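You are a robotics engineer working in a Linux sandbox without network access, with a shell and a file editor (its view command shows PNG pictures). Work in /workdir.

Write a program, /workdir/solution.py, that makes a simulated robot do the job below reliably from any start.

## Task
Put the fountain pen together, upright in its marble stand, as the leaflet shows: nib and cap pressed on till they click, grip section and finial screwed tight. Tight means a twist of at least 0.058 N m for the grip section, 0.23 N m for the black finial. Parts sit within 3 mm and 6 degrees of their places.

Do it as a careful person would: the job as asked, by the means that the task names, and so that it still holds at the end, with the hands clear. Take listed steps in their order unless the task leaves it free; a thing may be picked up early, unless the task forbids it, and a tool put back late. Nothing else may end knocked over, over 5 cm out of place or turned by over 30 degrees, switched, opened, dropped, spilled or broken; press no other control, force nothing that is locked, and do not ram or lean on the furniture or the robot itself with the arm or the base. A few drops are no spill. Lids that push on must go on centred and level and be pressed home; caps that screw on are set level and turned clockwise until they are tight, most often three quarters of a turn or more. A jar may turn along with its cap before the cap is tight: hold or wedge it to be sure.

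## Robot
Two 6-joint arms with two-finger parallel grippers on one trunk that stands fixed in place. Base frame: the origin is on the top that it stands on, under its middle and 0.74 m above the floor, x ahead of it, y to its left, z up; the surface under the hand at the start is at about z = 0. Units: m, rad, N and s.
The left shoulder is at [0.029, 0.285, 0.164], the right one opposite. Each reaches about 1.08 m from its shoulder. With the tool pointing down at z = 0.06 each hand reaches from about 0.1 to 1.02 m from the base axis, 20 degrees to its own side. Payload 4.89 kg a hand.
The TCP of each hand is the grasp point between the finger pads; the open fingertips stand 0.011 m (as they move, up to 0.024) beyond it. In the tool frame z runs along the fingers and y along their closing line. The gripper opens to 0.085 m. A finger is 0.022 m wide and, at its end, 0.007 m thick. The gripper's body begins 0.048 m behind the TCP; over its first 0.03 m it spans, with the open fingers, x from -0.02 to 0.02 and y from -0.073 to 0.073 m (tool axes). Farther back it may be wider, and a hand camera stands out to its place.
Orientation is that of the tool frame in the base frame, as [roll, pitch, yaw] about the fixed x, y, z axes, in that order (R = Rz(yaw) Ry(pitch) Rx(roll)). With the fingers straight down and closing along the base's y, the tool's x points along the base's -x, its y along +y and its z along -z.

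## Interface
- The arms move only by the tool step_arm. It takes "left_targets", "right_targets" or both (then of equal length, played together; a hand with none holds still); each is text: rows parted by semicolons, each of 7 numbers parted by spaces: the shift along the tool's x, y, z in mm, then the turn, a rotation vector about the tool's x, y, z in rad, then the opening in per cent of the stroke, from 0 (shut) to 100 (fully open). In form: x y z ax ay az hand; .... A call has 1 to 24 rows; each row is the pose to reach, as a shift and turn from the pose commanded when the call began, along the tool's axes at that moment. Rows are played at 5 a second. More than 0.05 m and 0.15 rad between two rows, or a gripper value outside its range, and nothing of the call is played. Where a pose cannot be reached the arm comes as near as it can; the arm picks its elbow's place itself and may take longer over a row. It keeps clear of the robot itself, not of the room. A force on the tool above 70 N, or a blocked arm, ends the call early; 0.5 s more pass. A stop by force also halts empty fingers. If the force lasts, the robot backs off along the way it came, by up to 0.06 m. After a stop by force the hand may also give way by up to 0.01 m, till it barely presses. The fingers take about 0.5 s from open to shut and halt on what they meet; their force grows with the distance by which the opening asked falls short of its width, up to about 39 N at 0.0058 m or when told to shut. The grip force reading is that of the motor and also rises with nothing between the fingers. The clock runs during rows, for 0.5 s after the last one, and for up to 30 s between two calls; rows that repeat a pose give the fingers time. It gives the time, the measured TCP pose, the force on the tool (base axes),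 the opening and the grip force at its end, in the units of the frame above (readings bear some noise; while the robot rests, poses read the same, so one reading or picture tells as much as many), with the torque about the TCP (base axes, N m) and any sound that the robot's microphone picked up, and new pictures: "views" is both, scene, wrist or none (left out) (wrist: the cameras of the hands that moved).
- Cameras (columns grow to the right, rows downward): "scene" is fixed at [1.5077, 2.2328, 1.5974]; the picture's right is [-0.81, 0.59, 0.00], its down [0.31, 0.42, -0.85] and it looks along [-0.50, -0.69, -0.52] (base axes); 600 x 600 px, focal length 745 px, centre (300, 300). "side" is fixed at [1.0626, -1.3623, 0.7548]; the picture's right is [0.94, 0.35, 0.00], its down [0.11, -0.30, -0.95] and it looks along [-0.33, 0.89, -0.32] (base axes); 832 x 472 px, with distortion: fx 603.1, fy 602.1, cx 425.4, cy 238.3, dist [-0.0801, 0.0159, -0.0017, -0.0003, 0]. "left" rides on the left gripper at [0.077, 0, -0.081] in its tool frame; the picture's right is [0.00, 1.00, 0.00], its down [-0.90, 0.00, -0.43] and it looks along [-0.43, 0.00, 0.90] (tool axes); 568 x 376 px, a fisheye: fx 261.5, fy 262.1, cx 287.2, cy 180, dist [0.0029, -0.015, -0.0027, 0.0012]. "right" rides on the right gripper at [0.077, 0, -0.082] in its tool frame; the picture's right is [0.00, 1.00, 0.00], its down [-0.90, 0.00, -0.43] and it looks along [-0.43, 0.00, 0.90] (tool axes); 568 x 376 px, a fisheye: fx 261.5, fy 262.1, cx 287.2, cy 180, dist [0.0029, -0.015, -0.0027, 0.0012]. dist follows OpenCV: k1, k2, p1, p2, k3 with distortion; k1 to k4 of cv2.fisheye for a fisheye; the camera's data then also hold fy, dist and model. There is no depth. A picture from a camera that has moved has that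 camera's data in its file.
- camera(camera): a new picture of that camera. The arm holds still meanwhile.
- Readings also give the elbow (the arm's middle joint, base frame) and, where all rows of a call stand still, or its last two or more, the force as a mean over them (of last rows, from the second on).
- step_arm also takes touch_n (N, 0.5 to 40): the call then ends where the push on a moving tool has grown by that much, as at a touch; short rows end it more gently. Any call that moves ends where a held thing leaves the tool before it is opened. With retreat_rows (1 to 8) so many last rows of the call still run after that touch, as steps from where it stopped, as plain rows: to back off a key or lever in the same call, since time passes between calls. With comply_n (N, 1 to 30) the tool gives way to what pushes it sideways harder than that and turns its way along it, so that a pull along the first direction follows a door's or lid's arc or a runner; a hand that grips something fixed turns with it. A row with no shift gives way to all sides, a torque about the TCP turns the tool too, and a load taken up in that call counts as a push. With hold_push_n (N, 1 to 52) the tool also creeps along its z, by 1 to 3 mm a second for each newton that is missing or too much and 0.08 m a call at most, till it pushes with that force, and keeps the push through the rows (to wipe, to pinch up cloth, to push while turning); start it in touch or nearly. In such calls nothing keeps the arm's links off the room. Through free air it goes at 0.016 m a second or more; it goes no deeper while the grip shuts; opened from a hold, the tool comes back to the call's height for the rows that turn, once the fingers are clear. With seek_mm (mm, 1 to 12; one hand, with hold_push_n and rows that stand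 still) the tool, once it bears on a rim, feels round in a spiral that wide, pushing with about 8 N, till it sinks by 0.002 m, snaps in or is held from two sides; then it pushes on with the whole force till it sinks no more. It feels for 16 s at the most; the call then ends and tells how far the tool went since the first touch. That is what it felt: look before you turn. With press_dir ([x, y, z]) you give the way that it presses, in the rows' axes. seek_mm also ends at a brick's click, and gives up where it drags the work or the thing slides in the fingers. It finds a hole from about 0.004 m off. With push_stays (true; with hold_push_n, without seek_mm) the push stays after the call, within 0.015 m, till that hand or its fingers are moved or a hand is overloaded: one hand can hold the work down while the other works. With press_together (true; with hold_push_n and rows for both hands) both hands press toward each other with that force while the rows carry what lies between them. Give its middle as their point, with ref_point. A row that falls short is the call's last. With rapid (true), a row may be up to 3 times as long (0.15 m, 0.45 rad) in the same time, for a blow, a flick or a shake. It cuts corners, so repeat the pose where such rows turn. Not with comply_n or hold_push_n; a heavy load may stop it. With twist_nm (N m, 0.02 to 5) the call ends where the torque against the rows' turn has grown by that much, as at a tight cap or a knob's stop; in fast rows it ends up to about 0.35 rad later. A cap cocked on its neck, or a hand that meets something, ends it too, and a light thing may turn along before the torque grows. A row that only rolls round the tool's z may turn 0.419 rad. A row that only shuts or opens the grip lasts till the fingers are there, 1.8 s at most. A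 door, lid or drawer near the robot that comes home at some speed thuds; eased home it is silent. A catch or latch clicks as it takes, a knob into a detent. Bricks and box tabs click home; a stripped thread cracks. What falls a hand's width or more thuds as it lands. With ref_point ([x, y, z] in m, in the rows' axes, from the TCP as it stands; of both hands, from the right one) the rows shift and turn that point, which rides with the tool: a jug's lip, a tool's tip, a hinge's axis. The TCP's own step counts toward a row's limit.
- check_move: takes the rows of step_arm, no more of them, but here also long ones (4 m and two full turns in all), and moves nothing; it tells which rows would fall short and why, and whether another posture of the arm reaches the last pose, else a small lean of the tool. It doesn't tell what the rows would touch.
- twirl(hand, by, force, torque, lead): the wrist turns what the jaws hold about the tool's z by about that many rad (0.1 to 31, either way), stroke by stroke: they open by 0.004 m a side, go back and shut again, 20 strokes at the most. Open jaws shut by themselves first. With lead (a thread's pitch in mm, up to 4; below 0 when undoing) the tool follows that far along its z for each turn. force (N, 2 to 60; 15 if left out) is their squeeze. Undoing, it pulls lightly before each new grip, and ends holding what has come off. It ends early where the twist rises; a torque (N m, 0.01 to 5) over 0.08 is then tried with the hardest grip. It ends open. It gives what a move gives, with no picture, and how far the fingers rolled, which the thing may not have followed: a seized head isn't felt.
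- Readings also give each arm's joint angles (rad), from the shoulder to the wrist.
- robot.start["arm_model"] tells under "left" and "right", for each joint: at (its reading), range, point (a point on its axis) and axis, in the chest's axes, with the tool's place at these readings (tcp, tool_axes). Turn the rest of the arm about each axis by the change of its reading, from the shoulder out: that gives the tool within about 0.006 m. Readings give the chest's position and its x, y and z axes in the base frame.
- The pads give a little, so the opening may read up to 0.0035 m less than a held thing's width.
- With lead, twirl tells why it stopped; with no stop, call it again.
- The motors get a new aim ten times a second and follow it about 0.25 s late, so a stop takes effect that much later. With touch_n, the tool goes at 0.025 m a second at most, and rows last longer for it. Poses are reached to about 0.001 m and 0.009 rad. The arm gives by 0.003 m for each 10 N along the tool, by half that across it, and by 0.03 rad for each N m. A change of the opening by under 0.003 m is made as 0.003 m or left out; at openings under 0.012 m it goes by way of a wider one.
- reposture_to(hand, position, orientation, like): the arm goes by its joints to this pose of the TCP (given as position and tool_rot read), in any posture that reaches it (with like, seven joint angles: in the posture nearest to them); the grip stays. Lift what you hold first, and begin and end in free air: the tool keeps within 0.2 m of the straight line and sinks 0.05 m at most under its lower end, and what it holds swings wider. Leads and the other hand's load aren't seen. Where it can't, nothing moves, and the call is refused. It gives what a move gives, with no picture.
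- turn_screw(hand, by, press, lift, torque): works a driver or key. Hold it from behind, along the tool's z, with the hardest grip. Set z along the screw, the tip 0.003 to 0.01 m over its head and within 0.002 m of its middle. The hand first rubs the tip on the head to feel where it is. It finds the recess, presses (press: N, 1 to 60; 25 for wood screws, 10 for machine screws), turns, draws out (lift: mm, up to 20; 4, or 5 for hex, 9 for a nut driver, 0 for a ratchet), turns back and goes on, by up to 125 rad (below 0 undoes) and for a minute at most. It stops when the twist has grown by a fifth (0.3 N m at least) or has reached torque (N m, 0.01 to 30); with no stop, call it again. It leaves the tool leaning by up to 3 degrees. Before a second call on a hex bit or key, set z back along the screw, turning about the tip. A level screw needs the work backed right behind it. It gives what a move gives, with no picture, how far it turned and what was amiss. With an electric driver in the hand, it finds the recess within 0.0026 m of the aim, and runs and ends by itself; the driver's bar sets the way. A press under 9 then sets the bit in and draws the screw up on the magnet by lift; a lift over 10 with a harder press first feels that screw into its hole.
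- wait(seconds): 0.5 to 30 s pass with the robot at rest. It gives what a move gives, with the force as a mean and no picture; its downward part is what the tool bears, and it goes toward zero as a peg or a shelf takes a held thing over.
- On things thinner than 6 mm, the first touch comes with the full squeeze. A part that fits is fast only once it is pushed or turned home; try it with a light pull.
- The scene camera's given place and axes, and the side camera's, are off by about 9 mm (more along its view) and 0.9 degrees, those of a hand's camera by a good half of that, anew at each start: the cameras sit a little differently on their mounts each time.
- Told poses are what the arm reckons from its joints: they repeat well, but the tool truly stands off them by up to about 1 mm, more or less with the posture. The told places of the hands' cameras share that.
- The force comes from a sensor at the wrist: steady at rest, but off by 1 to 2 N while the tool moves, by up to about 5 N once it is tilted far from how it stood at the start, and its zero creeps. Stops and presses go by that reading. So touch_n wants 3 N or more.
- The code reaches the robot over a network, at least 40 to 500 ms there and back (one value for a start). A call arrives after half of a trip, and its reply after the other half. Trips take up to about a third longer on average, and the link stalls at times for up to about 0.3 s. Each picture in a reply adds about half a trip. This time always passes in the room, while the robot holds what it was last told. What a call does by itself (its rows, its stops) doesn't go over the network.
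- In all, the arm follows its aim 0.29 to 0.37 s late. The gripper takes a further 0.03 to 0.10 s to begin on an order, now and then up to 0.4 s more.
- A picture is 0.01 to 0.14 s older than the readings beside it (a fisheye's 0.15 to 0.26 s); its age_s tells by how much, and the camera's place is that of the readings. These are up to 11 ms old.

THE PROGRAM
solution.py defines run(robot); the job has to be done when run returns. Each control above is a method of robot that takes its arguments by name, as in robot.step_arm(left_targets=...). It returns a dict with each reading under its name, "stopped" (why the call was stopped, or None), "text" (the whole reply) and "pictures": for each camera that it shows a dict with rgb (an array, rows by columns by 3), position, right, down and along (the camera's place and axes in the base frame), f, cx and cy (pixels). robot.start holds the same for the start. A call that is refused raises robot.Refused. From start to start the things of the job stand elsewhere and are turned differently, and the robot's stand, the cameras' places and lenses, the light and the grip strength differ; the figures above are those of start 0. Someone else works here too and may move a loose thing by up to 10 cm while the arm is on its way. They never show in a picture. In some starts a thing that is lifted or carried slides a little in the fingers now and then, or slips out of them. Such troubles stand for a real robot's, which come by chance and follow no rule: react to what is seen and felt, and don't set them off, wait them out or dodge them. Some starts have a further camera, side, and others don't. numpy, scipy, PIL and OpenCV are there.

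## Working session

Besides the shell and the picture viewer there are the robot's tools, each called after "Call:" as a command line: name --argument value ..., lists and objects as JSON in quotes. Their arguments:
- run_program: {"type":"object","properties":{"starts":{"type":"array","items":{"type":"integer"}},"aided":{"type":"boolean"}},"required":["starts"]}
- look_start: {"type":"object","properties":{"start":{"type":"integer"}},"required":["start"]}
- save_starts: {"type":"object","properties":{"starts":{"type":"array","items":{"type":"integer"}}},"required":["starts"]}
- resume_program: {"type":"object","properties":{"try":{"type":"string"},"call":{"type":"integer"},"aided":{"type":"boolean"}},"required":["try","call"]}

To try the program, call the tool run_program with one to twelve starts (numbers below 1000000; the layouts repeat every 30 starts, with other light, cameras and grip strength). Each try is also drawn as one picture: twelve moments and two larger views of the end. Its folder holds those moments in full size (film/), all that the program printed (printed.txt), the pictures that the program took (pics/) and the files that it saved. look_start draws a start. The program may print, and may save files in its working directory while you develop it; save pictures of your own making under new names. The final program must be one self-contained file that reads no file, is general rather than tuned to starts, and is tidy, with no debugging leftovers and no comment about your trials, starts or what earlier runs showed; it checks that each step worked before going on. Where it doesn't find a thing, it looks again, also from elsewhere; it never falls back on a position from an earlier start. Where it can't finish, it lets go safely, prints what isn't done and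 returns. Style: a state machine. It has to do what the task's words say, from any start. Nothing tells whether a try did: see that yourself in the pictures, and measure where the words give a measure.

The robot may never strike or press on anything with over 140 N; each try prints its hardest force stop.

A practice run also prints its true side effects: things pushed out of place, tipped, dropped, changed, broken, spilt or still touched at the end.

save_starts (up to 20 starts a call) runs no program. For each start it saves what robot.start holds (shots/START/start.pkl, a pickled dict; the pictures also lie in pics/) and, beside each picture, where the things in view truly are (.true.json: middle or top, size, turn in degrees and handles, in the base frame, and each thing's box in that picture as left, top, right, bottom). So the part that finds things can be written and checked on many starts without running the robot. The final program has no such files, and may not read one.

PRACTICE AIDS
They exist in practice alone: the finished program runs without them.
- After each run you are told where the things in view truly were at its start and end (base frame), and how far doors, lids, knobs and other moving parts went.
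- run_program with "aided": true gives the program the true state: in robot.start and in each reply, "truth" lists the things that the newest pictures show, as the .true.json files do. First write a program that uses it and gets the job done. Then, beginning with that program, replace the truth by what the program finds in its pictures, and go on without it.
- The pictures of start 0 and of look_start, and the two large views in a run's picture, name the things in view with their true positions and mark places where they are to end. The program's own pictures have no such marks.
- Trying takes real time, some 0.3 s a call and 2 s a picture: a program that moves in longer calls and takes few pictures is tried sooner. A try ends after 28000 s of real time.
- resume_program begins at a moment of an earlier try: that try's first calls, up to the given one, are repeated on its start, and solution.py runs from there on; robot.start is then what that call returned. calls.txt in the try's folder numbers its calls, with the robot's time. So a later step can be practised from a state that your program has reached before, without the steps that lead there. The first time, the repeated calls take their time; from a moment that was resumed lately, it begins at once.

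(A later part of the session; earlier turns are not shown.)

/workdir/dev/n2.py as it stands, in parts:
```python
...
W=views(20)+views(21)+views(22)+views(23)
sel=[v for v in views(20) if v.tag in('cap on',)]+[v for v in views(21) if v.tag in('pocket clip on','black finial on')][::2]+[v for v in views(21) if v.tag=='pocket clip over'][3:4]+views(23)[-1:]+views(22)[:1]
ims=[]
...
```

View /workdir/tmp/a.png

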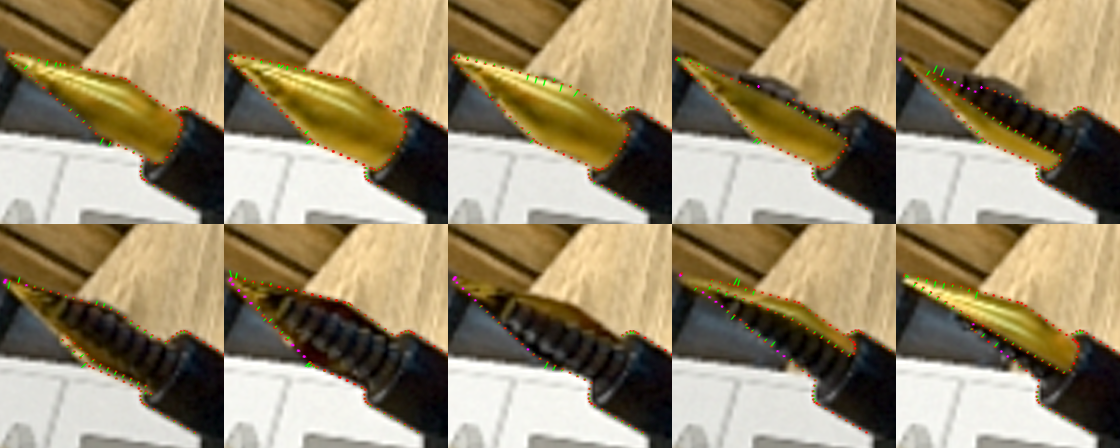

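```bash
cd /workdir/dev; sed -i 's/^W=.*//; s/+views(23)\[-1:\]/+views(22)[-1:]/; /^for d in/,+1d' n2.py; python n2.py
```

```text
cap on [-0.08 -0.09 -0.  ] [0.23 0.18 0.2 ] [np.float64(0.57), np.float64(0.73), np.float64(0.78)]
cap on [-1.24 -0.06 -0.  ] [0.26 0.18 0.2 ] [np.float64(0.61), np.float64(0.81), np.float64(0.78)]
pocket clip on [-0.81  0.01  0.   -1.06] [0.98 0.2  0.2  0.79] [np.float64(0.74), np.float64(0.67), np.float64(0.81), np.float64(0.78)]
black finial on [-0.   -0.03  0.   -1.13 -0.42] [2.   0.2  0.2  0.56 0.46] [np.float64(0.84), np.float64(0.56), np.float64(0.49), np.float64(0.41), np.float64(0.61)]
pocket clip over [-1.31 -0.02  0.  ] [0.46 0.19 0.2 ] [np.float64(0.84), np.float64(0.91), np.float64(0.95)]
tr [ 0.1   0.    0.   -0.68 -0.46] [1.73 0.2  0.2  0.65 0.63] [np.float64(0.61), np.float64(0.0), np.float64(0.0), np.float64(0.94), np.float64(0.53)]
black finial on [-0.   -0.07 -0.   -0.68  0.01] [2.   0.19 0.2  0.43 0.44] [np.float64(0.96), np.float64(0.82), np.float64(0.71), np.float64(0.88), np.float64(0.72)]
```

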